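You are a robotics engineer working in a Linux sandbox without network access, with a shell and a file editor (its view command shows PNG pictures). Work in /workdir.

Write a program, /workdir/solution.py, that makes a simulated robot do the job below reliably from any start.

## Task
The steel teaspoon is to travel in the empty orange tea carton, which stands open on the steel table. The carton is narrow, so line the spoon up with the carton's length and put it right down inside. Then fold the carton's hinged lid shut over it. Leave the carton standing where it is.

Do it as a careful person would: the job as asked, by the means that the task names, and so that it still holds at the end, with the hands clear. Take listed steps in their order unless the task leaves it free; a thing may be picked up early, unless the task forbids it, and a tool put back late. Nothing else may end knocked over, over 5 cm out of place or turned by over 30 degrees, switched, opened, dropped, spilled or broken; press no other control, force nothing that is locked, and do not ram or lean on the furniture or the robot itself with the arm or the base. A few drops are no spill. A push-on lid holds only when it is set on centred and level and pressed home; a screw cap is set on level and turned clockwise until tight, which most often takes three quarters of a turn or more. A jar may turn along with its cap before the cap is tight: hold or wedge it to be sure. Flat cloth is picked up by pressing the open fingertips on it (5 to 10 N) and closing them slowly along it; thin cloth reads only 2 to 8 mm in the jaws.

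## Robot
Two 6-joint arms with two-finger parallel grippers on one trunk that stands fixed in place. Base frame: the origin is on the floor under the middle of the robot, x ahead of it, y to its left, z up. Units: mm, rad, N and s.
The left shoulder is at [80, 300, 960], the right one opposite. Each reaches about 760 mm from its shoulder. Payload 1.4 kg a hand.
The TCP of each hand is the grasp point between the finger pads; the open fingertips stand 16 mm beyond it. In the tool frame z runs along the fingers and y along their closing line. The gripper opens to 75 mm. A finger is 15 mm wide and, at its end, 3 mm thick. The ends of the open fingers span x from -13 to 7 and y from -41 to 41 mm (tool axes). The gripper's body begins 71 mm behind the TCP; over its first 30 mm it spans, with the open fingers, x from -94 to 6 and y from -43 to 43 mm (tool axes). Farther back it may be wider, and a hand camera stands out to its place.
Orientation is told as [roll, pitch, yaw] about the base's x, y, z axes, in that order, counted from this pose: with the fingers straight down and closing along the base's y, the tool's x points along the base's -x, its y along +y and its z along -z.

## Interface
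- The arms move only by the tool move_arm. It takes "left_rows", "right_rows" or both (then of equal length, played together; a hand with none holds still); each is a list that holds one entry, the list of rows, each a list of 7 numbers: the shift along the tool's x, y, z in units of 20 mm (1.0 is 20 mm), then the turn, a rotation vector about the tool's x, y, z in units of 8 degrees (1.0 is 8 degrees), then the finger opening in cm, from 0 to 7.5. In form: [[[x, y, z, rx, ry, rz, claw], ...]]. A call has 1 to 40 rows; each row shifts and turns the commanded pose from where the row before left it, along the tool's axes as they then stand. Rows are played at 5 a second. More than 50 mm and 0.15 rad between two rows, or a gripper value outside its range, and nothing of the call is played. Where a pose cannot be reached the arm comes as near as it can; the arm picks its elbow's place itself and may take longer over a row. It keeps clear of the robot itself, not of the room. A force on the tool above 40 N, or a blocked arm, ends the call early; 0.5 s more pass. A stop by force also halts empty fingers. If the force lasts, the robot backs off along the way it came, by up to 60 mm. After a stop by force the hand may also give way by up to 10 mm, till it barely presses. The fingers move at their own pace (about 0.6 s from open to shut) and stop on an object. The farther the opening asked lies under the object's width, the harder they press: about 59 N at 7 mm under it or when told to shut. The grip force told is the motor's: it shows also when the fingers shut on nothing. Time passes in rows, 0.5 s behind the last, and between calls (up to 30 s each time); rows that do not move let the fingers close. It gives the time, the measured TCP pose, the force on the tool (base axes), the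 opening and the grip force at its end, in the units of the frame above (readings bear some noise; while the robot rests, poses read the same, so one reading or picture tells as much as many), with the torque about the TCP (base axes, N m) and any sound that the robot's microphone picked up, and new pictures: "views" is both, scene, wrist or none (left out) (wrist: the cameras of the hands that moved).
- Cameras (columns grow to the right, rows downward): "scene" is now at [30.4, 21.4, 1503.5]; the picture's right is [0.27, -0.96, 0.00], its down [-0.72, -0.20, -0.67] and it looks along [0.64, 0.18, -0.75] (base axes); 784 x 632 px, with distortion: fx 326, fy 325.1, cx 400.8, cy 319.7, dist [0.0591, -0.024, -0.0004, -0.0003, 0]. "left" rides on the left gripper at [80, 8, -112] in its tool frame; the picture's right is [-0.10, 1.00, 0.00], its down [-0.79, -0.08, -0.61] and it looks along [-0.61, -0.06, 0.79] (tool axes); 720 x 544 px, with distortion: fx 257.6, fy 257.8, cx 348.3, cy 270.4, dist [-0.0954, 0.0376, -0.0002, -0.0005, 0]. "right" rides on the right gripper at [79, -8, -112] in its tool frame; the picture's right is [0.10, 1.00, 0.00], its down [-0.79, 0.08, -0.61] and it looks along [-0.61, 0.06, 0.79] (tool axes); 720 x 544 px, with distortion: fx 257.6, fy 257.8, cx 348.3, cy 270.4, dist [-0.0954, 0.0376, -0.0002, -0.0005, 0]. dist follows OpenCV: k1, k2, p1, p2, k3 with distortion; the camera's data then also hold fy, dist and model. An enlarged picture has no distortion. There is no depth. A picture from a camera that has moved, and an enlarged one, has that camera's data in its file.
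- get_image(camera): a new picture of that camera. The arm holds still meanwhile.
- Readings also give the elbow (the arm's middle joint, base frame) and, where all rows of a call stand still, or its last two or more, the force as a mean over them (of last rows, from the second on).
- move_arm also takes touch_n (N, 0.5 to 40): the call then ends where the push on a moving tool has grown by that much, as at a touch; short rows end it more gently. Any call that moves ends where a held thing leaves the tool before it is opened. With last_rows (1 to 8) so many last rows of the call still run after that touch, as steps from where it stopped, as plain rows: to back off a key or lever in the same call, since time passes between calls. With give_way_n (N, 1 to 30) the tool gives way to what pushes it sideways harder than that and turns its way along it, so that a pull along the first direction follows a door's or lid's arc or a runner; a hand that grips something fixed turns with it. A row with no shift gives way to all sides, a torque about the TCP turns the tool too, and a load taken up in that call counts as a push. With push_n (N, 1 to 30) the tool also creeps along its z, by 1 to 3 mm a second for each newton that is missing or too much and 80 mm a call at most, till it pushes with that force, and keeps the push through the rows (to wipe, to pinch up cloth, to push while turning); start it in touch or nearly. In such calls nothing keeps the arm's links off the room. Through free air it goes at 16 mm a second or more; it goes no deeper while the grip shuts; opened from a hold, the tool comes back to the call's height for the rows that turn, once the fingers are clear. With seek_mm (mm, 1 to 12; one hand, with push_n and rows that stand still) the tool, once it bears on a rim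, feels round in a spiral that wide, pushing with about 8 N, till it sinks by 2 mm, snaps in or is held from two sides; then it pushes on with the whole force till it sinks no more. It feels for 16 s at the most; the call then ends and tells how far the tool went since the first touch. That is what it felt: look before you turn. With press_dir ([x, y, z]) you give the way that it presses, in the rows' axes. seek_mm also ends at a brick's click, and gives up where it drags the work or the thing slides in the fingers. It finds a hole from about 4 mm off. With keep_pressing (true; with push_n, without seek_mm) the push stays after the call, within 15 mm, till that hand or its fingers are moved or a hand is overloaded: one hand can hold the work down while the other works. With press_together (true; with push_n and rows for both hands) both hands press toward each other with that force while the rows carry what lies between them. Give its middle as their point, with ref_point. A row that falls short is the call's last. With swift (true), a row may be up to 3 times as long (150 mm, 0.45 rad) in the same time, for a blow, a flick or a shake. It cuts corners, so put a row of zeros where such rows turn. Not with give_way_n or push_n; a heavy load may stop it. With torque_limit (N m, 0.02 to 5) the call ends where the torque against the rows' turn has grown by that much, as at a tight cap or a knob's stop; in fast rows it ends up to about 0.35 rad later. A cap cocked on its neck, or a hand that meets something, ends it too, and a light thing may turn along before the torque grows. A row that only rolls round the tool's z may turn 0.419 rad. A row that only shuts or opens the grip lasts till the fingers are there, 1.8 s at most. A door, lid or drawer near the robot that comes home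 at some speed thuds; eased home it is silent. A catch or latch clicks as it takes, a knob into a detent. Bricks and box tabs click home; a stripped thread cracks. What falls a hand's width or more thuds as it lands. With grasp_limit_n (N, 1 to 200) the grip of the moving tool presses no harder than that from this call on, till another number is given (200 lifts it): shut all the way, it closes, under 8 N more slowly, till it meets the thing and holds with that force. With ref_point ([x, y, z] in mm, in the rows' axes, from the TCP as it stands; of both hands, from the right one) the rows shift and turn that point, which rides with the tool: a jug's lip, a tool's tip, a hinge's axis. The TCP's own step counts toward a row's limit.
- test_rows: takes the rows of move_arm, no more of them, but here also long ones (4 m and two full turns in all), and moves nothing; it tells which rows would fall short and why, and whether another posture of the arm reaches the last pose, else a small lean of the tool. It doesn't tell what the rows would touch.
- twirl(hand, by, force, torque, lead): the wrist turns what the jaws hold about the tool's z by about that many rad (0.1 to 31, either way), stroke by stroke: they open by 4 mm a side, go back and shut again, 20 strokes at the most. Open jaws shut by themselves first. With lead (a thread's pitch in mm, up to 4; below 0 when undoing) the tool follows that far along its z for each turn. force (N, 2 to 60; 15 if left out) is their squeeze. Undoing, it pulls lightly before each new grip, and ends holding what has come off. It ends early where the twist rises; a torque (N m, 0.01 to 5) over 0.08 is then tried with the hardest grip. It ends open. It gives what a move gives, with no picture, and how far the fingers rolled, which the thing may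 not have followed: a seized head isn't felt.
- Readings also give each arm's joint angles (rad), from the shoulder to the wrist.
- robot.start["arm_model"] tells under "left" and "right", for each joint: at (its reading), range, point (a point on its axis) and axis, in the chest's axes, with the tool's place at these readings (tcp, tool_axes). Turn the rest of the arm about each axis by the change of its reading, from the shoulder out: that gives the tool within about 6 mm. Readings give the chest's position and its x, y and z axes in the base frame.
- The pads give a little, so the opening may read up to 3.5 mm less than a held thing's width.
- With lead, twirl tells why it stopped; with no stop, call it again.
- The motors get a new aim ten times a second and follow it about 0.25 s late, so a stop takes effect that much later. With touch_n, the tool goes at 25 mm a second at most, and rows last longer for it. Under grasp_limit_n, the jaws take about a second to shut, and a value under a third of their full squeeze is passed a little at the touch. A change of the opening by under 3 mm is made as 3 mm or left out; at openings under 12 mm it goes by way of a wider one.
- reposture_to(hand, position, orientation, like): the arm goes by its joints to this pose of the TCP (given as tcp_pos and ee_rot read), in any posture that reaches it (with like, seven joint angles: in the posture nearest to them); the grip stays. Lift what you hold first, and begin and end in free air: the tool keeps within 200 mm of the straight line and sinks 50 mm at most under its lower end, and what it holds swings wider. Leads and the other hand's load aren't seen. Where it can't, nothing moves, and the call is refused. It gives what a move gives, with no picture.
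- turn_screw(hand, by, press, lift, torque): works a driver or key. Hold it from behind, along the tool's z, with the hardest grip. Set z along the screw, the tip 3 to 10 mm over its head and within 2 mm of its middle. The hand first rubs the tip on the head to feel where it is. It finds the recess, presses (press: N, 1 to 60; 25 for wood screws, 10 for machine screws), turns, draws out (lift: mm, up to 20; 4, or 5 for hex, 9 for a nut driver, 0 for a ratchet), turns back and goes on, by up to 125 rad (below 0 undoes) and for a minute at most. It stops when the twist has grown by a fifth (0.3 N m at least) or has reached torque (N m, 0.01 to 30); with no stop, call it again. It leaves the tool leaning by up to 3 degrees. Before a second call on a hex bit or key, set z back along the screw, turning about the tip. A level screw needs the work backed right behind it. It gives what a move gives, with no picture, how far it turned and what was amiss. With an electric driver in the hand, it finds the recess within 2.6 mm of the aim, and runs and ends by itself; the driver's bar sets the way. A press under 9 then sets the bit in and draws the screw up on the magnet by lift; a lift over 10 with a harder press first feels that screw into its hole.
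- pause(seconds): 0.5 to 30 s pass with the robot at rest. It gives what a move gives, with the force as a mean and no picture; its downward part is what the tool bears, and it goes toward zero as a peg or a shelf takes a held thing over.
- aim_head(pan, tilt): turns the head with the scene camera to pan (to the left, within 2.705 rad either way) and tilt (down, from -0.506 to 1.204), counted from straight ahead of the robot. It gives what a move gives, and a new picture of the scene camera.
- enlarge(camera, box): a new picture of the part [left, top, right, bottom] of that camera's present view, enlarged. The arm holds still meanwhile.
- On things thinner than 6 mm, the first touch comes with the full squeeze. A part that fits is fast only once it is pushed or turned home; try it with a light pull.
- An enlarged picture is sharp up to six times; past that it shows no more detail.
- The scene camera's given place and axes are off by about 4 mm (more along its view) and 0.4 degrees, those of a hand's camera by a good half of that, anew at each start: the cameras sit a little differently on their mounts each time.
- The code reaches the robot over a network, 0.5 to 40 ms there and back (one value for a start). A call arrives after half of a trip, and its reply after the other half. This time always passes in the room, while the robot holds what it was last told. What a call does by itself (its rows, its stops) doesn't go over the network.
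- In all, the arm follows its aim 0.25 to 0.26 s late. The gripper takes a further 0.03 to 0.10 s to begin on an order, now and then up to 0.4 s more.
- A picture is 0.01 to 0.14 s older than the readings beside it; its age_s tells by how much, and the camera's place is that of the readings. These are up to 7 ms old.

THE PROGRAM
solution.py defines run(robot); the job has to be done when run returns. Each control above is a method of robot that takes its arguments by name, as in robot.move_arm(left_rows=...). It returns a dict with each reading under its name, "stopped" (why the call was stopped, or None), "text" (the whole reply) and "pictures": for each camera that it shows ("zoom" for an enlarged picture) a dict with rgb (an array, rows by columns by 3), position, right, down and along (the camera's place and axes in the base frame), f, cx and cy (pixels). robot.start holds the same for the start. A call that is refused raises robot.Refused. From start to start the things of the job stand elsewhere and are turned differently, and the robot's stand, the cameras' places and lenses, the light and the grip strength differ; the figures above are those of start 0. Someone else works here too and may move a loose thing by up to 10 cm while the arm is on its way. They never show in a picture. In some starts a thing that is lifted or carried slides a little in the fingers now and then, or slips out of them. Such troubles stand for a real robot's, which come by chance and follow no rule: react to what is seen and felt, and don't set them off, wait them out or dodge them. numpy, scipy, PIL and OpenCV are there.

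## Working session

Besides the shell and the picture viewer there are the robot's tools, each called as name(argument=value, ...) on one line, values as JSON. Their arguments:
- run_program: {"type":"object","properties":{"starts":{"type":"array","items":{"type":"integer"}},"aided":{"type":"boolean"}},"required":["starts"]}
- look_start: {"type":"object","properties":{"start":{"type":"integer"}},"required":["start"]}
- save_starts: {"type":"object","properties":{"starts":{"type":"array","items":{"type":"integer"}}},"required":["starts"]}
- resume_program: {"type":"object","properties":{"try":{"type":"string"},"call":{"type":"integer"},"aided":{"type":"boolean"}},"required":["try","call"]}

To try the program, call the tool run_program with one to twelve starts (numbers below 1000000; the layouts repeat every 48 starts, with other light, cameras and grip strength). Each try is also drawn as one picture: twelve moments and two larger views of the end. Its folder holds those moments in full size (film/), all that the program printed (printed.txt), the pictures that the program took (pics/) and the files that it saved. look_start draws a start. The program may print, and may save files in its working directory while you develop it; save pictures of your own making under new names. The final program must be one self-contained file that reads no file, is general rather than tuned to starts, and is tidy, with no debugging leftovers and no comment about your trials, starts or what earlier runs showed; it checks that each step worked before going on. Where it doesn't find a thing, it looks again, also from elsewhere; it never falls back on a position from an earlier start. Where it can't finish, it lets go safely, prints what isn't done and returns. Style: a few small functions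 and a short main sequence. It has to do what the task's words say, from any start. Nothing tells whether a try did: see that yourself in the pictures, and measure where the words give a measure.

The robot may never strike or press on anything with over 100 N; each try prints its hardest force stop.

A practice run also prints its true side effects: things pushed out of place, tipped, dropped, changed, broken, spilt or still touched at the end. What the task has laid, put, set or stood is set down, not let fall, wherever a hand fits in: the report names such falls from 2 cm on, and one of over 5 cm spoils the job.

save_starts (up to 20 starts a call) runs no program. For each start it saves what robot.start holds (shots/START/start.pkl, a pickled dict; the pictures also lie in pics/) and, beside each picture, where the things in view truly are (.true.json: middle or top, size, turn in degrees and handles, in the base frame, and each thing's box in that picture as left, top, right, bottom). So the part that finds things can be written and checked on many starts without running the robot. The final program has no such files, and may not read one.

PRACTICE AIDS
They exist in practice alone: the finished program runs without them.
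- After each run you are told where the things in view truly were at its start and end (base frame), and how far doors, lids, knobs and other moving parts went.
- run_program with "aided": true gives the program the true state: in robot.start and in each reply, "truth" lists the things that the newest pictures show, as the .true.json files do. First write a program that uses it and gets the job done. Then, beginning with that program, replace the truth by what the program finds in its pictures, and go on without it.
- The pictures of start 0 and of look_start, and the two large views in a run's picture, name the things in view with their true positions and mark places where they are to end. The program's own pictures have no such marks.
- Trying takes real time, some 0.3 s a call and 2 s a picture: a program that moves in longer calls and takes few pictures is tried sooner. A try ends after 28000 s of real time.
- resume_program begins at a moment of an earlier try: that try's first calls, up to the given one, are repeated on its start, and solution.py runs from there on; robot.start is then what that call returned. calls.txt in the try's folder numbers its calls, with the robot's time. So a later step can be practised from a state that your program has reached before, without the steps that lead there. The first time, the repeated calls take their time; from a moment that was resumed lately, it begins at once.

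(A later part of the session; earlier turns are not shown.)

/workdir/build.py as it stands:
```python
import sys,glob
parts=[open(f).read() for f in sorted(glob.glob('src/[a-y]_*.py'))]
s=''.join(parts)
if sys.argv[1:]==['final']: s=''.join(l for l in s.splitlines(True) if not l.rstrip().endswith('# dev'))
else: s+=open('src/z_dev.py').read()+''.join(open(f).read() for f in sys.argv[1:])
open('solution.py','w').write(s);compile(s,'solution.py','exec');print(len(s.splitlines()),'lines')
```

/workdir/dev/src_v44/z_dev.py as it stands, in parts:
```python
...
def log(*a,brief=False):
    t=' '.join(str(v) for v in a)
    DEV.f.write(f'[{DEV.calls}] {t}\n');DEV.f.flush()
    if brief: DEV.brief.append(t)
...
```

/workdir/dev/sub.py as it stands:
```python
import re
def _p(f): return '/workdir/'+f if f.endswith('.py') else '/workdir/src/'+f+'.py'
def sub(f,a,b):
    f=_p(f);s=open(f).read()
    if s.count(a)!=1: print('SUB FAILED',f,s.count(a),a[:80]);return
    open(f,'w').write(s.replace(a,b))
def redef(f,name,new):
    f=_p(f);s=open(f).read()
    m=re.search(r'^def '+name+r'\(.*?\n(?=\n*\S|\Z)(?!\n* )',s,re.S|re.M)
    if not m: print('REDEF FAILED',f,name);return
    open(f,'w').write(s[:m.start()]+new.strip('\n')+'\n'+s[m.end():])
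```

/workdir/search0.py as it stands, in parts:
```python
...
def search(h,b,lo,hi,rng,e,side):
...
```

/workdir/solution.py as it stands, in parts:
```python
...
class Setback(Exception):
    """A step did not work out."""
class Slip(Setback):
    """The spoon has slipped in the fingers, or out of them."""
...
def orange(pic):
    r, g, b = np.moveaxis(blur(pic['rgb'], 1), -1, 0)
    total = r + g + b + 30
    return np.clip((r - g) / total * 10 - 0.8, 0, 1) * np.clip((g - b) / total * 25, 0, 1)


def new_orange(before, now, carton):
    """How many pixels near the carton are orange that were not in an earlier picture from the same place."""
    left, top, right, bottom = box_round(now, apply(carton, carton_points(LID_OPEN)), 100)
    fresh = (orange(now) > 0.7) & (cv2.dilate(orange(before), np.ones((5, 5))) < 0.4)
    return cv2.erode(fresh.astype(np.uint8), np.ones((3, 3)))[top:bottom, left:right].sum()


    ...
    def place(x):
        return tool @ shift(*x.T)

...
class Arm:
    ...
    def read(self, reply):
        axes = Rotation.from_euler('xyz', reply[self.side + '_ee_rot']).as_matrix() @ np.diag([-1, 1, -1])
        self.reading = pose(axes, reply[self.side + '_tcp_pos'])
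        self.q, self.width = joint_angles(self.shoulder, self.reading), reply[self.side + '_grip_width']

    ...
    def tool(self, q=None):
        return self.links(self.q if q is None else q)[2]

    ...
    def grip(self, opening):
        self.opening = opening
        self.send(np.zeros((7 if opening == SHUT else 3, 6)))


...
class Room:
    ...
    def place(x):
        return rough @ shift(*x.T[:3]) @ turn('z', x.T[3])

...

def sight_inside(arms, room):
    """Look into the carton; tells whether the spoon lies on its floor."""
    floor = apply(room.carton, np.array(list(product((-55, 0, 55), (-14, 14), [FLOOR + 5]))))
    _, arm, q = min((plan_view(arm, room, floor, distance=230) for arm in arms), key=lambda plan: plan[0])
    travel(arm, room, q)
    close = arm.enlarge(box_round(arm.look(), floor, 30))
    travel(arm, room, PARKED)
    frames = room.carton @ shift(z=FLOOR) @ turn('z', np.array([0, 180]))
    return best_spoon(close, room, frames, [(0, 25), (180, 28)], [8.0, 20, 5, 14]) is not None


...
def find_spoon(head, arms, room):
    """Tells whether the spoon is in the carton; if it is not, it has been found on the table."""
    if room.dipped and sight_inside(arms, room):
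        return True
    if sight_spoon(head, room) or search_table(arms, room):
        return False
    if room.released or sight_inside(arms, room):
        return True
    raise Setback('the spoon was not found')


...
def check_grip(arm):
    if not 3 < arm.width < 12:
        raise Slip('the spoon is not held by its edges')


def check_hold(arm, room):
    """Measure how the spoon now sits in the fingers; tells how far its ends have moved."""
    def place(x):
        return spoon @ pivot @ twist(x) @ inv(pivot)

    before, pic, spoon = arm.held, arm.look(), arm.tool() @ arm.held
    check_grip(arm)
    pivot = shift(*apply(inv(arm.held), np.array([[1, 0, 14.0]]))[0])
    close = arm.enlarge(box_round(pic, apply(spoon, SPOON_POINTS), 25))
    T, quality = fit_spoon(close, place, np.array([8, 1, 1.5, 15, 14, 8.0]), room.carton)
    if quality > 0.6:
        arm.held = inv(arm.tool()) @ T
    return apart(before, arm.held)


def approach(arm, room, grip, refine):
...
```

```bash
cd /workdir; cp -r src dev/src_v45; cat > /tmp/ed.py <<'EOF'
exec(open('dev/sub.py').read())
sub('b_vis','''    """How many pixels near the carton are orange that were not in an earlier picture from the same place."""
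''','''    """How many pixels near the carton have turned fully orange, which its mirror image in the steel does not."""
''')
sub('b_vis','(orange(now) > 0.7)','(orange(now) > 0.98)')
sub('e_task','if not 3 < arm.width < 12:','if not 5 < arm.width < 12:')
sub('e_task','np.array([8, 1, 1.5, 15, 14, 8.0])','np.array([18, 1, 1.5, 15, 14, 8.0])')
sub('e_task','''        arm.held = inv(arm.tool()) @ T
''','''        arm.held = inv(arm.tool()) @ T
    elif room.grip.facing == 0:         # facing the other way, the hand hides the spoon from its camera
        raise Slip('the spoon has turned in the fingers')
''')
sub('e_task','def sight_inside(arms, room):','def sight_inside(arms, room, distance):')
sub('e_task','floor, distance=230) for arm in arms), key=lambda plan: plan[0])','floor, distance=distance) for arm in arms), key=lambda plan: plan[0])')
sub('e_task','''    if room.dipped and sight_inside(arms, room):
''','''    if room.dipped and sight_inside(arms, room, 230):
''')
sub('e_task','''    if room.released or sight_inside(arms, room):
        return True
    raise Setback('the spoon was not found')
''','''    if not sight_inside(arms, room, 280):
        if not room.released:
            raise Setback('the spoon was not found')
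        print('The spoon was let go inside the carton and is not on the table, but it was not seen lying on the floor.')
    return True
''')
EOF
python /tmp/ed.py; python build.py final; awk 'length>120{print FILENAME": "FNR": "length}' solution.py; python /tmp/chk.py; python - <<'EOF'
import glob,re,numpy as np
Q=[]
for f in sorted(glob.glob('/workdir/runs/0[234]*/log.txt')):
    L=[l for l in open(f) if ' mv ' not in l]
    for a,b in zip(L,L[1:]):
        if 'inside view' in a and 'spoon' in b: Q.append(float(re.search(r' q([\d.]+)',b).group(1)))
print(np.sort(Q)[:20],len(Q))
EOF
```

```text
1319 lines
unused top ['run']
unused attr set()
unused meth ['__init__', '__init__', '__init__']
[(20, 'lower_into_carton'), (20, 'snap'), (21, 'clearance'), (22, 'plan_pick'), (28, 'fit_spoon'), (28, 'plan_route')]
[0.34 0.39 0.43 0.6  0.68 0.72 0.72 0.72 0.73 0.73 0.73 0.74 0.74 0.75
 0.76 0.76 0.76 0.78 0.78 0.78] 74
```

```bash
cd /workdir; cat > /tmp/ed.py <<'EOF'
exec(open('dev/sub.py').read())
sub('e_task',"but it was not seen lying on the floor.","but was not seen lying flat in it.")
EOF
python /tmp/ed.py; python build.py
```

```text
1423 lines
```

run_program(starts=[1021,1023,1032,1033,1034,1035,1036,1037,1038,1039,1040,1041], aided=true)

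```text
start 1021: the program ran to its end; ended at 321 s after 208 calls; force stops 0; side effects: none; picture: runs/048_start1021/film.png
truly, at the start (base frame, mm): teaspoon middle [737.0, -118.0, 911.0], turned 106.0 degrees; tea box middle [587.0, 118.0, 954.0], turned -91.0 degrees; tea box lid middle [624.0, 117.0, 1036.0], turned to 105.0 degrees (shut 0.0, open 105.0); red jar lid middle [699.0, 400.0, 907.0], turned -90.0 degrees; can opener head middle [445.0, 643.0, 917.0], slid to -0.0 (shut 0.0, open 100.0); can opener crank middle [353.0, 643.0, 1017.0], turned to 0.0 degrees (shut 0.0, open 360.0)
truly, at the end (base frame, mm): teaspoon middle [602.0, 119.0, 915.0], turned -95.0 degrees; tea box middle [587.0, 117.0, 954.0], turned -90.0 degrees; tea box lid middle [584.0, 117.0, 1005.0], turned to -0.0 degrees (shut 0.0, open 105.0); can opener crank middle [353.0, 643.0, 1017.0], turned to 0.0 degrees (shut 0.0, open 360.0); can opener head middle [445.0, 643.0, 917.0], slid to -0.0 (shut 0.0, open 100.0)
truly, parts that move: tea box lid turns from 0 (shut) to 105 (open) degrees: 105 at the start, -0 to 105 on the way, -0 at the end; can opener head slides from 0 (shut) to 100 (open) mm: -0 at the start, -0 to -0 on the way, -0 at the end; can opener crank turns from 0 (shut) to 360 (open) degrees: 0 at the start, 0 to 0 on the way, 0 at the end; silver drive wheel turns from 0 (shut) to 360 (open) degrees: 0 at the start, 0 to 0 on the way, 0 at the end
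STAGE 262 r f180 s1 p-32 l-49 k-15 | STAGE 112 r f180 s1 p-40 l0 k0 | PICK 64 r f0 s-32 p-16 l0 k0 | DIP 61/3 | in [-2.0, 15.0, 11.0] 5 | FOLD l 36 | T0:-0.14 | T0:-0.20 | T0:-0.25 | DONE lid 0.0 | cpu 54 calls 208

start 1023: the program ran to its end; ended at 244 s after 165 calls; force stops 0; side effects: none; picture: runs/048_start1023/film.png
truly, at the start (base frame, mm): teaspoon middle [575.0, -138.0, 911.0], turned -103.0 degrees; tea box middle [471.0, 168.0, 954.0], turned -169.0 degrees; tea box lid middle [478.0, 131.0, 1036.0], turned to 105.0 degrees (shut 0.0, open 105.0); red jar lid middle [507.0, 350.0, 907.0], turned -90.0 degrees; silver drive wheel middle [270.0, 593.0, 953.0], turned to 0.0 degrees (shut 0.0, open 360.0); can opener head middle [245.0, 593.0, 917.0], slid to -0.0 (shut 0.0, open 100.0)
truly, at the end (base frame, mm): teaspoon middle [478.0, 164.0, 915.0], turned -180.0 degrees; tea box middle [474.0, 168.0, 954.0], turned -169.0 degrees; tea box lid middle [472.0, 171.0, 1005.0], turned to -0.0 degrees (shut 0.0, open 105.0); red jar lid middle [507.0, 350.0, 907.0], turned -90.0 degrees; can opener crank middle [153.0, 593.0, 1017.0], turned to 0.0 degrees (shut 0.0, open 360.0); can opener head middle [245.0, 593.0, 917.0], slid to -0.0 (shut 0.0, open 100.0)
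truly, parts that move: tea box lid turns from 0 (shut) to 105 (open) degrees: 105 at the start, -0 to 105 on the way, -0 at the end; silver drive wheel turns from 0 (shut) to 360 (open) degrees: 0 at the start, 0 to 0 on the way, 0 at the end; can opener head slides from 0 (shut) to 100 (open) mm: -0 at the start, -0 to -0 on the way, -0 at the end; can opener crank turns from 0 (shut) to 360 (open) degrees: 0 at the start, 0 to 0 on the way, 0 at the end
STAGE 93 r f180 s1 p24 l0 k0 | PICK 59 r f0 s-34 p8 l0 k0 | DIP 58/5 | in [-3.0, 5.0, 11.0] 18 | FOLD r 0 | T0:-0.31 | T0:-0.34 | T0:-0.35 | DONE lid 1.5 | cpu 46 calls 165

start 1032: the program ran to its end; ended at 338 s after 219 calls; force stops 0; side effects: none; picture: runs/048_start1032/film.png
truly, at the start (base frame, mm): teaspoon middle [673.0, -21.0, 911.0], turned -179.0 degrees; tea box middle [514.0, 42.0, 954.0], turned 127.0 degrees; tea box lid middle [484.0, 20.0, 1036.0], turned to 105.0 degrees (shut 0.0, open 105.0); can opener head middle [345.0, 643.0, 917.0], slid to -0.0 (shut 0.0, open 100.0); red jar lid middle [648.0, 361.0, 907.0], turned -90.0 degrees
truly, at the end (base frame, mm): teaspoon middle [510.0, 35.0, 915.0], turned 123.0 degrees; tea box middle [515.0, 41.0, 954.0], turned 127.0 degrees; tea box lid middle [517.0, 43.0, 1005.0], turned to -0.0 degrees (shut 0.0, open 105.0); red jar lid middle [648.0, 361.0, 907.0], turned -90.0 degrees; can opener head middle [345.0, 643.0, 917.0], slid to -0.0 (shut 0.0, open 100.0)
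truly, parts that move: tea box lid turns from 0 (shut) to 105 (open) degrees: 105 at the start, -0 to 105 on the way, -0 at the end; can opener head slides from 0 (shut) to 100 (open) mm: -0 at the start, -0 to -0 on the way, -0 at the end; can opener crank turns from 0 (shut) to 360 (open) degrees: 0 at the start, 0 to 0 on the way, 0 at the end; silver drive wheel turns from 0 (shut) to 360 (open) degrees: 0 at the start, 0 to 0 on the way, 0 at the end
STAGE 150 r f0 s12 p48 l-14 k15 | STAGE 89 l f0 s1 p8 l0 k0 | PICK 58 l f0 s-32 p8 l0 k0 | DIP 51/5 | DIP 42/7 | in [-2.0, 8.0, 11.0] 13 | FOLD r 0 | T0:-0.40 | T0:-0.36 | T0:-0.35 | DONE lid 1.5 | cpu 68 calls 219

start 1033: the program ran to its end; ended at 256 s after 164 calls; force stops 0; side effects: none; picture: runs/048_start1033/film.png
truly, at the start (base frame, mm): teaspoon middle [458.0, -65.0, 911.0], turned -17.0 degrees; tea box middle [650.0, 70.0, 954.0], turned 150.0 degrees; tea box lid middle [631.0, 38.0, 1036.0], turned to 105.0 degrees (shut 0.0, open 105.0); can opener head middle [345.0, 643.0, 917.0], slid to -0.0 (shut 0.0, open 100.0)
truly, at the end (base frame, mm): tea box middle [649.0, 70.0, 954.0], turned 150.0 degrees; tea box lid middle [650.0, 73.0, 1005.0], turned to -0.0 degrees (shut 0.0, open 105.0); red jar lid middle [566.0, 400.0, 907.0], turned -90.0 degrees; can opener head middle [345.0, 643.0, 917.0], slid to -0.0 (shut 0.0, open 100.0)
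truly, parts that move: tea box lid turns from 0 (shut) to 105 (open) degrees: 105 at the start, -0 to 105 on the way, -0 at the end; can opener head slides from 0 (shut) to 100 (open) mm: -0 at the start, -0 to -0 on the way, -0 at the end
STAGE 95 l f180 s1 p-32 l0 k0 | PICK 65 l f0 s-32 p-8 l7 k0 | DIP 53/6 | in [-3.0, 1.0, 11.0] 13 | FOLD l 0 | T0:-0.19 | T0:-0.19 | T0:-0.24 | DONE lid 0.0 | cpu 47 calls 164

start 1034: the program ran to its end; ended at 196 s after 134 calls; force stops 0; side effects: none; picture: runs/048_start1034/film.png
truly, at the start (base frame, mm): teaspoon middle [437.0, -188.0, 911.0], turned 144.0 degrees; tea box middle [472.0, 83.0, 954.0], turned -60.0 degrees; tea box lid middle [505.0, 101.0, 1036.0], turned to 105.0 degrees (shut 0.0, open 105.0); red jar lid middle [548.0, 282.0, 907.0], turned -90.0 degrees; can opener head middle [245.0, 643.0, 917.0], slid to -0.0 (shut 0.0, open 100.0)
truly, at the end (base frame, mm): tea box middle [472.0, 83.0, 954.0], turned -60.0 degrees; tea box lid middle [470.0, 81.0, 1005.0], turned to -0.0 degrees (shut 0.0, open 105.0); red jar lid middle [548.0, 282.0, 907.0], turned -90.0 degrees; can opener head middle [245.0, 643.0, 917.0], slid to -0.0 (shut 0.0, open 100.0)
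truly, parts that move: tea box lid turns from 0 (shut) to 105 (open) degrees: 105 at the start, -0 to 105 on the way, -0 at the end; can opener head slides from 0 (shut) to 100 (open) mm: -0 at the start, -0 to -0 on the way, -0 at the end; can opener crank turns from 0 (shut) to 360 (open) degrees: 0 at the start, 0 to 0 on the way, 0 at the end; silver drive wheel turns from 0 (shut) to 360 (open) degrees: 0 at the start, 0 to 0 on the way, 0 at the end
PICK 59 r f0 s-33 p0 l0 k0 | DIP 56/4 | in [-3.0, 10.0, 11.0] 13 | FOLD l 5 | T0:-0.25 | T0:-0.36 | T0:-0.39 | DONE lid 0.0 | cpu 36 calls 134

start 1035: the program ran to its end; ended at 311 s after 201 calls; force stops 0; side effects: none; picture: runs/048_start1035/film.png
truly, at the start (base frame, mm): teaspoon middle [499.0, -91.0, 911.0], turned 82.0 degrees; tea box middle [560.0, 66.0, 954.0], turned -152.0 degrees; tea box lid middle [577.0, 33.0, 1036.0], turned to 105.0 degrees (shut 0.0, open 105.0); red jar lid middle [566.0, 350.0, 907.0], turned -90.0 degrees; can opener head middle [395.0, 593.0, 917.0], slid to -0.0 (shut 0.0, open 100.0); can opener crank middle [303.0, 593.0, 1017.0], turned to 0.0 degrees (shut 0.0, open 360.0)
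truly, at the end (base frame, mm): teaspoon middle [563.0, 72.0, 915.0], turned -142.0 degrees; tea box middle [562.0, 67.0, 954.0], turned -152.0 degrees; tea box lid middle [560.0, 70.0, 1005.0], turned to -0.0 degrees (shut 0.0, open 105.0); can opener crank middle [303.0, 593.0, 1017.0], turned to 0.0 degrees (shut 0.0, open 360.0); red jar lid middle [566.0, 350.0, 907.0], turned -90.0 degrees; can opener head middle [395.0, 593.0, 917.0], slid to -0.0 (shut 0.0, open 100.0)
truly, parts that move: tea box lid turns from 0 (shut) to 105 (open) degrees: 105 at the start, -0 to 105 on the way, -0 at the end; can opener head slides from 0 (shut) to 100 (open) mm: -0 at the start, -0 to -0 on the way, -0 at the end; can opener crank turns from 0 (shut) to 360 (open) degrees: 0 at the start, 0 to 0 on the way, 0 at the end; silver drive wheel turns from 0 (shut) to 360 (open) degrees: 0 at the start, 0 to 0 on the way, 0 at the end
PICK 66 r f0 s-32 p-24 l0 k0 | ! the spoon was not caught | PICK 67 r f0 s-32 p-16 l7 k0 | DIP 57/5 | ! the spoon slipped | PICK 52 r f0 s-33 p0 l0 k0 | ! the spoon slipped | PICK 66 r f0 s-32 p-24 l0 k0 | DIP 62/5 | in [-3.0, -4.0, 11.0] 6 | FOLD r 1 | T0:-0.42 | T0:-0.46 | T0:-0.38 | DONE lid 0.0 | cpu 70 calls 201

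start 1036: the program ran to its end; ended at 246 s after 166 calls; force stops 0; side effects: none; picture: runs/048_start1036/film.png
truly, at the start (base frame, mm): teaspoon middle [541.0, -221.0, 911.0], turned -33.0 degrees; tea box middle [635.0, 66.0, 954.0], turned -44.0 degrees; tea box lid middle [661.0, 92.0, 1036.0], turned to 105.0 degrees (shut 0.0, open 105.0); red jar lid middle [548.0, 306.0, 907.0], turned -90.0 degrees; dish soap bottle middle [595.0, -730.0, 1029.0], turned -78.0 degrees
truly, at the end (base frame, mm): tea box middle [638.0, 64.0, 954.0], turned -45.0 degrees; tea box lid middle [636.0, 61.0, 1005.0], turned to -0.0 degrees (shut 0.0, open 105.0); red jar lid middle [548.0, 306.0, 907.0], turned -90.0 degrees
truly, parts that move: tea box lid turns from 0 (shut) to 105 (open) degrees: 105 at the start, -0 to 105 on the way, -0 at the end; tap lever turns from 0 (shut) to 42 (open) degrees: 0 at the start, 0 to 0 on the way, 0 at the end; tap temperature knob turns from 0 (shut) to 90 (open) degrees: -0 at the start, -0 to -0 on the way, -0 at the end; tap spout turns from 0 (shut) to 140 (open) degrees: 0 at the start, 0 to 0 on the way, 0 at the end
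STAGE 96 r f180 s1 p-16 l0 k0 | PICK 75 r f0 s-32 p-24 l14 k0 | DIP 75/3 | in [2.0, 8.0, 11.0] 18 | FOLD l 12 | T0:-0.33 | T0:-0.47 | T0:-0.46 | DONE lid 0.0 | cpu 46 calls 166

start 1037: the program ran to its end; ended at 245 s after 167 calls; force stops 0; side effects: none; picture: runs/048_start1037/film.png
truly, at the start (base frame, mm): teaspoon middle [612.0, -287.0, 911.0], turned 25.0 degrees; tea box middle [509.0, -86.0, 954.0], turned -104.0 degrees; tea box lid middle [545.0, -95.0, 1036.0], turned to 105.0 degrees (shut 0.0, open 105.0); red jar lid middle [598.0, 263.0, 907.0], turned -90.0 degrees
truly, at the end (base frame, mm): teaspoon middle [511.0, -83.0, 915.0], turned -101.0 degrees; tea box middle [509.0, -85.0, 954.0], turned -104.0 degrees; tea box lid middle [506.0, -84.0, 1005.0], turned to -0.0 degrees (shut 0.0, open 105.0); red jar lid middle [598.0, 263.0, 907.0], turned -90.0 degrees; can opener crank middle [203.0, 643.0, 1017.0], turned to 0.0 degrees (shut 0.0, open 360.0); silver drive wheel middle [320.0, 643.0, 953.0], turned to 0.0 degrees (shut 0.0, open 360.0); can opener head middle [295.0, 643.0, 917.0], slid to -0.0 (shut 0.0, open 100.0)
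truly, parts that move: tea box lid turns from 0 (shut) to 105 (open) degrees: 105 at the start, -0 to 105 on the way, -0 at the end; can opener crank turns from 0 (shut) to 360 (open) degrees: 0 at the start, 0 to 0 on the way, 0 at the end; silver drive wheel turns from 0 (shut) to 360 (open) degrees: 0 at the start, 0 to 0 on the way, 0 at the end; can opener head slides from 0 (shut) to 100 (open) mm: -0 at the start, -0 to -0 on the way, -0 at the end; tap lever turns from 0 (shut) to 42 (open) degrees: 0 at the start, 0 to 0 on the way, 0 at the end; tap spout turns from 0 (shut) to 140 (open) degrees: 0 at the start, 0 to 0 on the way, 0 at the end; tap temperature knob turns from 0 (shut) to 90 (open) degrees: -0 at the start, -0 to -0 on the way, -0 at the end
STAGE 90 r f180 s1 p-32 l0 k0 | PICK 47 r f0 s-32 p-24 l0 k0 | DIP 44/8 | in [-3.0, 2.0, 11.0] 5 | FOLD r 6 | T0:-0.36 | T0:-0.38 | T0:-0.36 | DONE lid 1.5 | cpu 48 calls 167

start 1038: the program ran to its end; ended at 190 s after 135 calls; force stops 0; side effects: none; picture: runs/048_start1038/film.png
truly, at the start (base frame, mm): teaspoon middle [502.0, -272.0, 911.0], turned 83.0 degrees; tea box middle [520.0, 41.0, 954.0], turned 67.0 degrees; tea box lid middle [486.0, 56.0, 1036.0], turned to 105.0 degrees (shut 0.0, open 105.0); red jar lid middle [598.0, 306.0, 907.0], turned -90.0 degrees; can opener head middle [295.0, 643.0, 917.0], slid to -0.0 (shut 0.0, open 100.0)
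truly, at the end (base frame, mm): tea box middle [521.0, 42.0, 954.0], turned 67.0 degrees; tea box lid middle [524.0, 41.0, 1005.0], turned to -0.0 degrees (shut 0.0, open 105.0); red jar lid middle [598.0, 306.0, 907.0], turned -90.0 degrees
truly, parts that move: tea box lid turns from 0 (shut) to 105 (open) degrees: 105 at the start, -0 to 105 on the way, -0 at the end; can opener head slides from 0 (shut) to 100 (open) mm: -0 at the start, -0 to -0 on the way, -0 at the end; can opener crank turns from 0 (shut) to 360 (open) degrees: 0 at the start, 0 to 0 on the way, 0 at the end; silver drive wheel turns from 0 (shut) to 360 (open) degrees: 0 at the start, 0 to 0 on the way, 0 at the end
PICK 56 r f0 s-32 p-8 l0 k0 | DIP 55/4 | in [3.0, -2.0, 11.0] 18 | FOLD l 0 | T0:-0.47 | T0:-0.38 | T0:-0.37 | DONE lid 0.0 | cpu 36 calls 135

start 1039: the program ran to its end; ended at 198 s after 138 calls; force stops 0; side effects: none; picture: runs/048_start1039/film.png
truly, at the start (base frame, mm): teaspoon middle [369.0, -157.0, 911.0], turned -170.0 degrees; tea box middle [555.0, 160.0, 954.0], turned -128.0 degrees; tea box lid middle [584.0, 137.0, 1036.0], turned to 105.0 degrees (shut 0.0, open 105.0); red jar lid middle [419.0, 450.0, 907.0], turned -90.0 degrees; can opener head middle [245.0, 693.0, 917.0], slid to -0.0 (shut 0.0, open 100.0)
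truly, at the end (base frame, mm): teaspoon middle [563.0, 161.0, 915.0], turned -140.0 degrees; tea box middle [556.0, 161.0, 954.0], turned -128.0 degrees; tea box lid middle [554.0, 163.0, 1005.0], turned to -0.0 degrees (shut 0.0, open 105.0); red jar lid middle [419.0, 450.0, 907.0], turned -90.0 degrees
truly, parts that move: tea box lid turns from 0 (shut) to 105 (open) degrees: 105 at the start, -0 to 105 on the way, -0 at the end; can opener head slides from 0 (shut) to 100 (open) mm: -0 at the start, -0 to -0 on the way, -0 at the end
PICK 57 r f0 s-32 p0 l0 k0 | DIP 56/3 | in [-4.0, 6.0, 11.0] 0 | FOLD r 4 | T0:-0.48 | T0:-0.46 | T0:-0.16 | DONE lid 0.0 | cpu 40 calls 138

start 1040: the program ran to its end; ended at 199 s after 134 calls; force stops 0; side effects: none; picture: runs/048_start1040/film.png
truly, at the start (base frame, mm): teaspoon middle [554.0, -162.0, 911.0], turned 157.0 degrees; tea box middle [511.0, 86.0, 954.0], turned -135.0 degrees; tea box lid middle [537.0, 59.0, 1036.0], turned to 105.0 degrees (shut 0.0, open 105.0); can opener head middle [345.0, 643.0, 917.0], slid to -0.0 (shut 0.0, open 100.0); red jar lid middle [648.0, 453.0, 907.0], turned -90.0 degrees
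truly, at the end (base frame, mm): teaspoon middle [518.0, 83.0, 915.0], turned -144.0 degrees; tea box middle [515.0, 89.0, 954.0], turned -135.0 degrees; tea box lid middle [512.0, 91.0, 1005.0], turned to -0.0 degrees (shut 0.0, open 105.0); can opener head middle [345.0, 643.0, 917.0], slid to -0.0 (shut 0.0, open 100.0); red jar lid middle [648.0, 453.0, 907.0], turned -90.0 degrees
truly, parts that move: tea box lid turns from 0 (shut) to 105 (open) degrees: 105 at the start, -0 to 105 on the way, -0 at the end; can opener head slides from 0 (shut) to 100 (open) mm: -0 at the start, -0 to -0 on the way, -0 at the end; can opener crank turns from 0 (shut) to 360 (open) degrees: 0 at the start, 0 to 0 on the way, 0 at the end; silver drive wheel turns from 0 (shut) to 360 (open) degrees: 0 at the start, 0 to 0 on the way, 0 at the end
PICK 100 r f0 s-43 p24 l-7 k0 | DIP 60/3 | in [2.0, 6.0, 11.0] 18 | FOLD r 2 | T0:-0.45 | T0:-0.43 | T0:-0.28 | DONE lid 0.0 | cpu 38 calls 134

start 1041: the program ran to its end; ended at 253 s after 175 calls; force stops 0; side effects: none; picture: runs/048_start1041/film.png
truly, at the start (base frame, mm): teaspoon middle [631.0, -124.0, 911.0], turned 116.0 degrees; tea box middle [581.0, 59.0, 954.0], turned 14.0 degrees; tea box lid middle [572.0, 95.0, 1036.0], turned to 105.0 degrees (shut 0.0, open 105.0); can opener head middle [245.0, 643.0, 917.0], slid to -0.0 (shut 0.0, open 100.0); red jar lid middle [679.0, 400.0, 907.0], turned -90.0 degrees; dish brush middle [465.0, -590.0, 733.0], turned -87.0 degrees
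truly, at the end (base frame, mm): tea box middle [581.0, 59.0, 954.0], turned 14.0 degrees; tea box lid middle [582.0, 56.0, 1005.0], turned to -0.0 degrees (shut 0.0, open 105.0); silver drive wheel middle [270.0, 643.0, 953.0], turned to 0.0 degrees (shut 0.0, open 360.0); can opener head middle [245.0, 643.0, 917.0], slid to -0.0 (shut 0.0, open 100.0)
truly, parts that move: tea box lid turns from 0 (shut) to 105 (open) degrees: 105 at the start, -0 to 105 on the way, -0 at the end; can opener head slides from 0 (shut) to 100 (open) mm: -0 at the start, -0 to -0 on the way, -0 at the end; silver drive wheel turns from 0 (shut) to 360 (open) degrees: 0 at the start, 0 to 0 on the way, 0 at the end; tap lever turns from 0 (shut) to 42 (open) degrees: 0 at the start, 0 to 0 on the way, 0 at the end
STAGE 123 r f0 s1 p32 l-21 k15 | PICK 58 r f0 s-32 p8 l0 k0 | DIP 58/4 | DIP 52/4 | in [1.0, 10.0, 11.0] 18 | FOLD l 1 | T0:-0.35 | T0:-0.36 | T0:-0.33 | DONE lid 0.0 | cpu 52 calls 175
```

run_program(starts=[1042,1043,1044,1045,1046,1047,1048,1049,1050,1052,1053,1055], aided=true)

```text
start 1042: the program ran to its end; ended at 189 s after 133 calls; force stops 0; side effects: none; picture: runs/049_start1042/film.png
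truly, at the start (base frame, mm): teaspoon middle [434.0, -212.0, 911.0], turned -166.0 degrees; tea box middle [584.0, -26.0, 954.0], turned 52.0 degrees; tea box lid middle [555.0, -3.0, 1036.0], turned to 105.0 degrees (shut 0.0, open 105.0); red jar lid middle [548.0, 199.0, 907.0], turned -90.0 degrees; can opener head middle [245.0, 593.0, 917.0], slid to -0.0 (shut 0.0, open 100.0)
truly, at the end (base frame, mm): tea box middle [584.0, -25.0, 954.0], turned 52.0 degrees; tea box lid middle [587.0, -27.0, 1005.0], turned to -0.0 degrees (shut 0.0, open 105.0); red jar lid middle [548.0, 199.0, 907.0], turned -90.0 degrees; can opener head middle [245.0, 593.0, 917.0], slid to -0.0 (shut 0.0, open 100.0)
truly, parts that move: tea box lid turns from 0 (shut) to 105 (open) degrees: 105 at the start, -0 to 105 on the way, -0 at the end; can opener head slides from 0 (shut) to 100 (open) mm: -0 at the start, -0 to -0 on the way, -0 at the end; can opener crank turns from 0 (shut) to 360 (open) degrees: 0 at the start, 0 to 0 on the way, 0 at the end; silver drive wheel turns from 0 (shut) to 360 (open) degrees: 0 at the start, 0 to 0 on the way, 0 at the end
PICK 55 r f0 s-35 p0 l0 k0 | DIP 50/6 | in [3.0, 5.0, 11.0] 0 | FOLD l 0 | T0:-0.48 | T0:-0.52 | T0:-0.48 | DONE lid 1.5 | cpu 35 calls 133

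start 1043: the program ran to its end; ended at 270 s after 186 calls; force stops 0; side effects: none; picture: runs/049_start1043/film.png
truly, at the start (base frame, mm): teaspoon middle [401.0, -216.0, 911.0], turned -18.0 degrees; tea box middle [433.0, 97.0, 954.0], turned 173.0 degrees; tea box lid middle [428.0, 60.0, 1036.0], turned to 105.0 degrees (shut 0.0, open 105.0); red jar lid middle [487.0, 400.0, 907.0], turned -90.0 degrees; can opener head middle [295.0, 643.0, 917.0], slid to -0.0 (shut 0.0, open 100.0)
truly, at the end (base frame, mm): teaspoon middle [437.0, 98.0, 915.0], turned -180.0 degrees; tea box middle [434.0, 97.0, 954.0], turned 173.0 degrees; tea box lid middle [434.0, 100.0, 1005.0], turned to -0.0 degrees (shut 0.0, open 105.0); red jar lid middle [487.0, 400.0, 907.0], turned -90.0 degrees; can opener crank middle [203.0, 643.0, 1017.0], turned to 0.0 degrees (shut 0.0, open 360.0); can opener head middle [295.0, 643.0, 917.0], slid to -0.0 (shut 0.0, open 100.0)
truly, parts that move: tea box lid turns from 0 (shut) to 105 (open) degrees: 105 at the start, -0 to 105 on the way, -0 at the end; can opener head slides from 0 (shut) to 100 (open) mm: -0 at the start, -0 to -0 on the way, -0 at the end; can opener crank turns from 0 (shut) to 360 (open) degrees: 0 at the start, 0 to 0 on the way, 0 at the end; silver drive wheel turns from 0 (shut) to 360 (open) degrees: 0 at the start, 0 to 0 on the way, 0 at the end
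STAGE 91 r f180 s1 p0 l0 k0 | ! the spoon was not caught | STAGE 92 r f180 s1 p0 l0 k0 | PICK 61 r f0 s-37 p0 l0 k0 | DIP 55/6 | in [-3.0, -1.0, 11.0] 13 | FOLD r 0 | T0:-0.41 | T0:-0.41 | T0:-0.30 | DONE lid 1.5 | cpu 58 calls 186

start 1044: the program ran to its end; ended at 480 s after 294 calls; force stops 0; side effects: none; picture: runs/049_start1044/film.png
truly, at the start (base frame, mm): teaspoon middle [526.0, -222.0, 911.0], turned -132.0 degrees; tea box middle [532.0, 120.0, 954.0], turned -60.0 degrees; tea box lid middle [564.0, 138.0, 1036.0], turned to 105.0 degrees (shut 0.0, open 105.0); red jar lid middle [548.0, 334.0, 907.0], turned -90.0 degrees; dish brush middle [465.0, -540.0, 733.0], turned -87.0 degrees; can opener head middle [245.0, 693.0, 917.0], slid to -0.0 (shut 0.0, open 100.0)
truly, at the end (base frame, mm): tea box middle [533.0, 119.0, 954.0], turned -60.0 degrees; tea box lid middle [530.0, 117.0, 1005.0], turned to -0.0 degrees (shut 0.0, open 105.0); red jar lid middle [548.0, 334.0, 907.0], turned -90.0 degrees
truly, parts that move: tea box lid turns from 0 (shut) to 105 (open) degrees: 105 at the start, -0 to 105 on the way, -0 at the end; can opener head slides from 0 (shut) to 100 (open) mm: -0 at the start, -0 to -0 on the way, -0 at the end; tap lever turns from 0 (shut) to 42 (open) degrees: 0 at the start, 0 to 0 on the way, 0 at the end
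PICK 81 r f0 s-42 p16 l7 k0 | ! the spoon is not where it was | PICK 72 r f0 s-42 p16 l-14 k0 | ! the spoon slipped | STAGE 88 r f0 s1 p0 l0 k0 | PICK 47 l f0 s-33 p-16 l0 k0 | ! the spoon slipped | PICK 61 l f0 s-32 p-32 l0 k0 | ! the spoon slipped | PICK 65 r f0 s-35 p8 l0 k0 | ! the spoon slipped | PICK 67 l f0 s-33 p-16 l0 k0 | ! the spoon slipped | PICK 67 l f0 s-33 p-16 l0 k0 | ! the spoon slipped | PICK 62 l f0 s-32 p-32 l0 k0 | DIP 51/4 | in [2.0, 12.0, 11.0] 18 | FOLD l 4 | T0:-0.12 | T0:-0.20 | T0:-0.17 | DONE lid 0.0 | cpu 130 calls 294

start 1045: the program ran to its end; ended at 249 s after 166 calls; force stops 0; side effects: none; picture: runs/049_start1045/film.png
truly, at the start (base frame, mm): teaspoon middle [666.0, -126.0, 911.0], turned 9.0 degrees; tea box middle [622.0, 86.0, 954.0], turned -5.0 degrees; tea box lid middle [626.0, 123.0, 1036.0], turned to 105.0 degrees (shut 0.0, open 105.0); can opener head middle [295.0, 593.0, 917.0], slid to -0.0 (shut 0.0, open 100.0); red jar lid middle [718.0, 350.0, 907.0], turned -90.0 degrees
truly, at the end (base frame, mm): tea box middle [623.0, 86.0, 954.0], turned -5.0 degrees; tea box lid middle [623.0, 83.0, 1005.0], turned to -0.0 degrees (shut 0.0, open 105.0); can opener crank middle [203.0, 593.0, 1017.0], turned to 0.0 degrees (shut 0.0, open 360.0); can opener head middle [295.0, 593.0, 917.0], slid to -0.0 (shut 0.0, open 100.0)
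truly, parts that move: tea box lid turns from 0 (shut) to 105 (open) degrees: 105 at the start, -0 to 105 on the way, -0 at the end; can opener head slides from 0 (shut) to 100 (open) mm: -0 at the start, -0 to -0 on the way, -0 at the end; can opener crank turns from 0 (shut) to 360 (open) degrees: 0 at the start, 0 to 0 on the way, 0 at the end; silver drive wheel turns from 0 (shut) to 360 (open) degrees: 0 at the start, 0 to 0 on the way, 0 at the end
STAGE 99 r f180 s1 p-48 l0 k0 | PICK 63 r f0 s-32 p-8 l0 k0 | DIP 59/3 | in [2.0, 16.0, 11.0] 12 | FOLD l 1 | T0:-0.30 | T0:-0.20 | T0:-0.30 | DONE lid 0.0 | cpu 47 calls 166

start 1046: the program ran to its end; ended at 239 s after 164 calls; force stops 0; side effects: none; picture: runs/049_start1046/film.png
truly, at the start (base frame, mm): teaspoon middle [580.0, -2.0, 911.0], turned -16.0 degrees; tea box middle [477.0, 327.0, 954.0], turned 132.0 degrees; tea box lid middle [449.0, 303.0, 1036.0], turned to 105.0 degrees (shut 0.0, open 105.0); red jar lid middle [548.0, 599.0, 907.0], turned -90.0 degrees; can opener head middle [245.0, 693.0, 917.0], slid to -0.0 (shut 0.0, open 100.0); can opener crank middle [153.0, 693.0, 1017.0], turned to 0.0 degrees (shut 0.0, open 360.0)
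truly, at the end (base frame, mm): tea box middle [477.0, 327.0, 954.0], turned 132.0 degrees; tea box lid middle [479.0, 329.0, 1005.0], turned to -0.0 degrees (shut 0.0, open 105.0)
truly, parts that move: tea box lid turns from 0 (shut) to 105 (open) degrees: 105 at the start, -0 to 105 on the way, -0 at the end; can opener head slides from 0 (shut) to 100 (open) mm: -0 at the start, -0 to -0 on the way, -0 at the end; can opener crank turns from 0 (shut) to 360 (open) degrees: 0 at the start, 0 to 0 on the way, 0 at the end; silver drive wheel turns from 0 (shut) to 360 (open) degrees: 0 at the start, 0 to 0 on the way, 0 at the end
STAGE 83 l f180 s1 p-48 l0 k0 | PICK 62 l f0 s-32 p-16 l7 k0 | DIP 46/6 | in [-3.0, 4.0, 11.0] 13 | FOLD l 0 | T0:-0.31 | T0:-0.35 | T0:-0.32 | DONE lid 0.0 | cpu 46 calls 164

start 1047: the program ran to its end; ended at 265 s after 166 calls; force stops 0; side effects: none; picture: runs/049_start1047/film.png
truly, at the start (base frame, mm): teaspoon middle [770.0, -133.0, 911.0], turned 23.0 degrees; tea box middle [635.0, 43.0, 954.0], turned -83.0 degrees; tea box lid middle [672.0, 47.0, 1036.0], turned to 105.0 degrees (shut 0.0, open 105.0); silver drive wheel middle [270.0, 543.0, 953.0], turned to 0.0 degrees (shut 0.0, open 360.0); can opener head middle [245.0, 543.0, 917.0], slid to -0.0 (shut 0.0, open 100.0)
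truly, at the end (base frame, mm): tea box middle [639.0, 38.0, 954.0], turned -84.0 degrees; tea box lid middle [636.0, 37.0, 1005.0], turned to -0.0 degrees (shut 0.0, open 105.0); can opener head middle [245.0, 543.0, 917.0], slid to -0.0 (shut 0.0, open 100.0)
truly, parts that move: tea box lid turns from 0 (shut) to 105 (open) degrees: 105 at the start, -0 to 105 on the way, -0 at the end; silver drive wheel turns from 0 (shut) to 360 (open) degrees: 0 at the start, 0 to 0 on the way, 0 at the end; can opener head slides from 0 (shut) to 100 (open) mm: -0 at the start, -0 to -0 on the way, -0 at the end
STAGE 180 r f180 s-56 p-48 l-14 k0 | PICK 59 l f0 s-34 p8 l0 k0 | DIP 54/3 | in [3.0, 8.0, 11.0] 18 | FOLD l 33 | T0:-0.14 | T0:-0.17 | T0:-0.18 | DONE lid 0.0 | cpu 50 calls 166

start 1048: the program ran to its end; ended at 240 s after 162 calls; force stops 0; side effects: none; picture: runs/049_start1048/film.png
truly, at the start (base frame, mm): teaspoon middle [437.0, -48.0, 911.0], turned 63.0 degrees; tea box middle [496.0, 222.0, 954.0], turned -165.0 degrees; tea box lid middle [505.0, 186.0, 1036.0], turned to 105.0 degrees (shut 0.0, open 105.0); can opener head middle [245.0, 593.0, 917.0], slid to -0.0 (shut 0.0, open 100.0); can opener crank middle [153.0, 593.0, 1017.0], turned to 0.0 degrees (shut 0.0, open 360.0); red jar lid middle [548.0, 511.0, 907.0], turned -90.0 degrees
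truly, at the end (base frame, mm): tea box middle [497.0, 222.0, 954.0], turned -165.0 degrees; tea box lid middle [495.0, 225.0, 1005.0], turned to -0.0 degrees (shut 0.0, open 105.0); can opener crank middle [153.0, 593.0, 1017.0], turned to 0.0 degrees (shut 0.0, open 360.0); can opener head middle [245.0, 593.0, 917.0], slid to -0.0 (shut 0.0, open 100.0); red jar lid middle [548.0, 511.0, 907.0], turned -90.0 degrees
truly, parts that move: tea box lid turns from 0 (shut) to 105 (open) degrees: 105 at the start, -0 to 105 on the way, -0 at the end; can opener head slides from 0 (shut) to 100 (open) mm: -0 at the start, -0 to -0 on the way, -0 at the end; can opener crank turns from 0 (shut) to 360 (open) degrees: 0 at the start, 0 to 0 on the way, 0 at the end; silver drive wheel turns from 0 (shut) to 360 (open) degrees: 0 at the start, 0 to 0 on the way, 0 at the end
STAGE 83 r f180 s1 p-32 l0 k0 | ! the spoon slipped | PICK 55 l f0 s-35 p0 l-14 k0 | DIP 45/6 | DIP 39/6 | in [-2.0, 13.0, 11.0] 13 | FOLD l 1 | T0:-0.33 | T0:-0.36 | T0:-0.33 | DONE lid 0.0 | cpu 53 calls 162

start 1049: the program ran to its end; ended at 289 s after 187 calls; force stops 1, the hardest at 40 N; side effects: none; picture: runs/049_start1049/film.png
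truly, at the start (base frame, mm): teaspoon middle [600.0, -75.0, 911.0], turned 60.0 degrees; tea box middle [547.0, 143.0, 954.0], turned 108.0 degrees; tea box lid middle [511.0, 132.0, 1036.0], turned to 105.0 degrees (shut 0.0, open 105.0); red jar lid middle [623.0, 400.0, 907.0], turned -90.0 degrees; can opener head middle [445.0, 643.0, 917.0], slid to -0.0 (shut 0.0, open 100.0); can opener crank middle [353.0, 643.0, 1017.0], turned to 0.0 degrees (shut 0.0, open 360.0)
truly, at the end (base frame, mm): tea box middle [542.0, 146.0, 954.0], turned 106.0 degrees; tea box lid middle [544.0, 147.0, 1005.0], turned to -0.0 degrees (shut 0.0, open 105.0); can opener crank middle [353.0, 643.0, 1017.0], turned to 0.0 degrees (shut 0.0, open 360.0); red jar lid middle [623.0, 400.0, 907.0], turned -90.0 degrees
truly, parts that move: tea box lid turns from 0 (shut) to 105 (open) degrees: 105 at the start, -0 to 105 on the way, -0 at the end; can opener head slides from 0 (shut) to 100 (open) mm: -0 at the start, -0 to -0 on the way, -0 at the end; can opener crank turns from 0 (shut) to 360 (open) degrees: 0 at the start, 0 to 0 on the way, 0 at the end; silver drive wheel turns from 0 (shut) to 360 (open) degrees: 0 at the start, 0 to 0 on the way, 0 at the end
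STAGE 134 r f180 s1 p-40 l0 k0 | ! the spoon slipped | STAGE 138 r f180 s1 p-40 l0 k0 | PICK 77 r f0 s-32 p8 l14 k0 | DIP 73/13 | in [2.0, -1.0, 11.0] 18 | STOP stopped in row 3 (right hand): the force on the tool passed its limit at 40 N (the readings are from after the stop); the commanded pose is now the measured one | ! the right arm was stopped in row 3 (right han | FOLD l 0 | T0:-0.29 | T0:-0.32 | T0:-0.31 | DONE lid 0.0 | cpu 55 calls 187

start 1050: the program ran to its end; ended at 218 s after 139 calls; force stops 0; side effects: none; picture: runs/049_start1050/film.png
truly, at the start (base frame, mm): teaspoon middle [479.0, -99.0, 911.0], turned -73.0 degrees; tea box middle [709.0, 45.0, 954.0], turned 86.0 degrees; tea box lid middle [672.0, 48.0, 1036.0], turned to 105.0 degrees (shut 0.0, open 105.0); can opener head middle [295.0, 593.0, 917.0], slid to -0.0 (shut 0.0, open 100.0); red jar lid middle [598.0, 428.0, 907.0], turned -90.0 degrees
truly, at the end (base frame, mm): tea box middle [710.0, 47.0, 954.0], turned 86.0 degrees; tea box lid middle [713.0, 47.0, 1005.0], turned to -0.0 degrees (shut 0.0, open 105.0); can opener crank middle [203.0, 593.0, 1017.0], turned to 0.0 degrees (shut 0.0, open 360.0); can opener head middle [295.0, 593.0, 917.0], slid to -0.0 (shut 0.0, open 100.0); red jar lid middle [598.0, 428.0, 907.0], turned -90.0 degrees
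truly, parts that move: tea box lid turns from 0 (shut) to 105 (open) degrees: 105 at the start, -0 to 105 on the way, -0 at the end; can opener head slides from 0 (shut) to 100 (open) mm: -0 at the start, -0 to -0 on the way, -0 at the end; can opener crank turns from 0 (shut) to 360 (open) degrees: 0 at the start, 0 to 0 on the way, 0 at the end
PICK 146 r f0 s-32 p16 l0 k0 | DIP 140/23 | DIP 203/2 | in [2.0, -11.0, 11.0] 13 | FOLD l 2 | T0:-0.22 | T0:-0.21 | T0:-0.25 | DONE lid 0.0 | cpu 49 calls 139

start 1052: the program ran to its end; ended at 226 s after 157 calls; force stops 0; side effects: none; picture: runs/049_start1052/film.png
truly, at the start (base frame, mm): teaspoon middle [592.0, -198.0, 911.0], turned -105.0 degrees; tea box middle [555.0, 51.0, 954.0], turned 177.0 degrees; tea box lid middle [552.0, 14.0, 1036.0], turned to 105.0 degrees (shut 0.0, open 105.0); can opener head middle [295.0, 593.0, 917.0], slid to -0.0 (shut 0.0, open 100.0); red jar lid middle [598.0, 287.0, 907.0], turned -90.0 degrees
truly, at the end (base frame, mm): teaspoon middle [559.0, 41.0, 915.0], turned 165.0 degrees; tea box middle [557.0, 51.0, 954.0], turned 177.0 degrees; tea box lid middle [556.0, 54.0, 1005.0], turned to -0.0 degrees (shut 0.0, open 105.0); can opener head middle [295.0, 593.0, 917.0], slid to -0.0 (shut 0.0, open 100.0); red jar lid middle [598.0, 287.0, 907.0], turned -90.0 degrees
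truly, parts that move: tea box lid turns from 0 (shut) to 105 (open) degrees: 105 at the start, -0 to 105 on the way, -0 at the end; can opener head slides from 0 (shut) to 100 (open) mm: -0 at the start, -0 to -0 on the way, -0 at the end; can opener crank turns from 0 (shut) to 360 (open) degrees: 0 at the start, 0 to 0 on the way, 0 at the end; silver drive wheel turns from 0 (shut) to 360 (open) degrees: 0 at the start, 0 to 0 on the way, 0 at the end
STAGE 92 r f180 s1 p8 l7 k0 | ! the spoon was not caught | PICK 67 r f0 s-33 p8 l14 k0 | DIP 56/4 | in [-3.0, 10.0, 11.0] 13 | FOLD r 0 | T0:-0.41 | T0:-0.43 | T0:-0.37 | DONE lid 0.0 | cpu 46 calls 157

start 1053: the program ran to its end; ended at 326 s after 198 calls; force stops 0; side effects: none; picture: runs/049_start1053/film.png
truly, at the start (base frame, mm): teaspoon middle [514.0, -61.0, 911.0], turned -108.0 degrees; tea box middle [610.0, 122.0, 954.0], turned -94.0 degrees; tea box lid middle [647.0, 119.0, 1036.0], turned to 105.0 degrees (shut 0.0, open 105.0); red jar lid middle [581.0, 450.0, 907.0], turned -90.0 degrees
truly, at the end (base frame, mm): teaspoon middle [619.0, 144.0, 915.0], turned -108.0 degrees; tea box middle [613.0, 142.0, 954.0], turned -95.0 degrees; tea box lid middle [610.0, 142.0, 1005.0], turned to -0.0 degrees (shut 0.0, open 105.0); red jar lid middle [581.0, 450.0, 907.0], turned -90.0 degrees
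truly, parts that move: tea box lid turns from 0 (shut) to 105 (open) degrees: 105 at the start, -0 to 105 on the way, -0 at the end; can opener crank turns from 0 (shut) to 360 (open) degrees: 0 at the start, 0 to 0 on the way, 0 at the end
PICK 86 r f0 s-44 p24 l0 k0 | DIP 56/3 | ! the spoon slipped | STAGE 108 r f0 s1 p40 l0 k0 | PICK 79 r f0 s-44 p24 l14 k0 | DIP 59/3 | in [-4.0, 6.0, 11.0] 3 | FOLD r 41 | T0:-0.04 | T0:-0.12 | T0:-0.13 | DONE lid 0.0 | cpu 72 calls 198

start 1055: the program ran to its end; ended at 361 s after 225 calls; force stops 0; side effects: none; picture: runs/049_start1055/film.png
truly, at the start (base frame, mm): teaspoon middle [689.0, -105.0, 911.0], turned -115.0 degrees; tea box middle [644.0, 63.0, 954.0], turned -97.0 degrees; tea box lid middle [681.0, 58.0, 1036.0], turned to 105.0 degrees (shut 0.0, open 105.0); can opener head middle [295.0, 643.0, 917.0], slid to -0.0 (shut 0.0, open 100.0); red jar lid middle [740.0, 400.0, 907.0], turned -90.0 degrees
truly, at the end (base frame, mm): teaspoon middle [654.0, 68.0, 915.0], turned -107.0 degrees; tea box middle [645.0, 67.0, 954.0], turned -96.0 degrees; tea box lid middle [642.0, 67.0, 1005.0], turned to -0.0 degrees (shut 0.0, open 105.0); silver drive wheel middle [320.0, 643.0, 953.0], turned to 0.0 degrees (shut 0.0, open 360.0); can opener head middle [295.0, 643.0, 917.0], slid to -0.0 (shut 0.0, open 100.0)
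truly, parts that move: tea box lid turns from 0 (shut) to 105 (open) degrees: 105 at the start, 0 to 105 on the way, -0 at the end; can opener head slides from 0 (shut) to 100 (open) mm: -0 at the start, -0 to -0 on the way, -0 at the end; silver drive wheel turns from 0 (shut) to 360 (open) degrees: 0 at the start, 0 to 0 on the way, 0 at the end; can opener crank turns from 0 (shut) to 360 (open) degrees: 0 at the start, 0 to 0 on the way, 0 at the end; silver roller arm slides from 0 (shut) to 3 (open) mm: -0 at the start, -0 to -0 on the way, -0 at the end; silver roller turns from 0 (shut) to 360 (open) degrees: 0 at the start, 0 to 0 on the way, 0 at the end
STAGE 125 r f0 s12 p48 l14 k-15 | PICK 70 r f0 s-40 p16 l14 k0 | ! the spoon is not held by its edges | PICK 86 r f0 s-44 p24 l-7 k0 | ! the spoon is not where it was | PICK 83 r f0 s-40 p16 l-7 k0 | DIP 56/3 | in [-2.0, 10.0, 11.0] 0 | FOLD r 39 | T0:-0.12 | T0:-0.18 | T0:-0.20 | DONE lid 0.0 | cpu 70 calls 225
```

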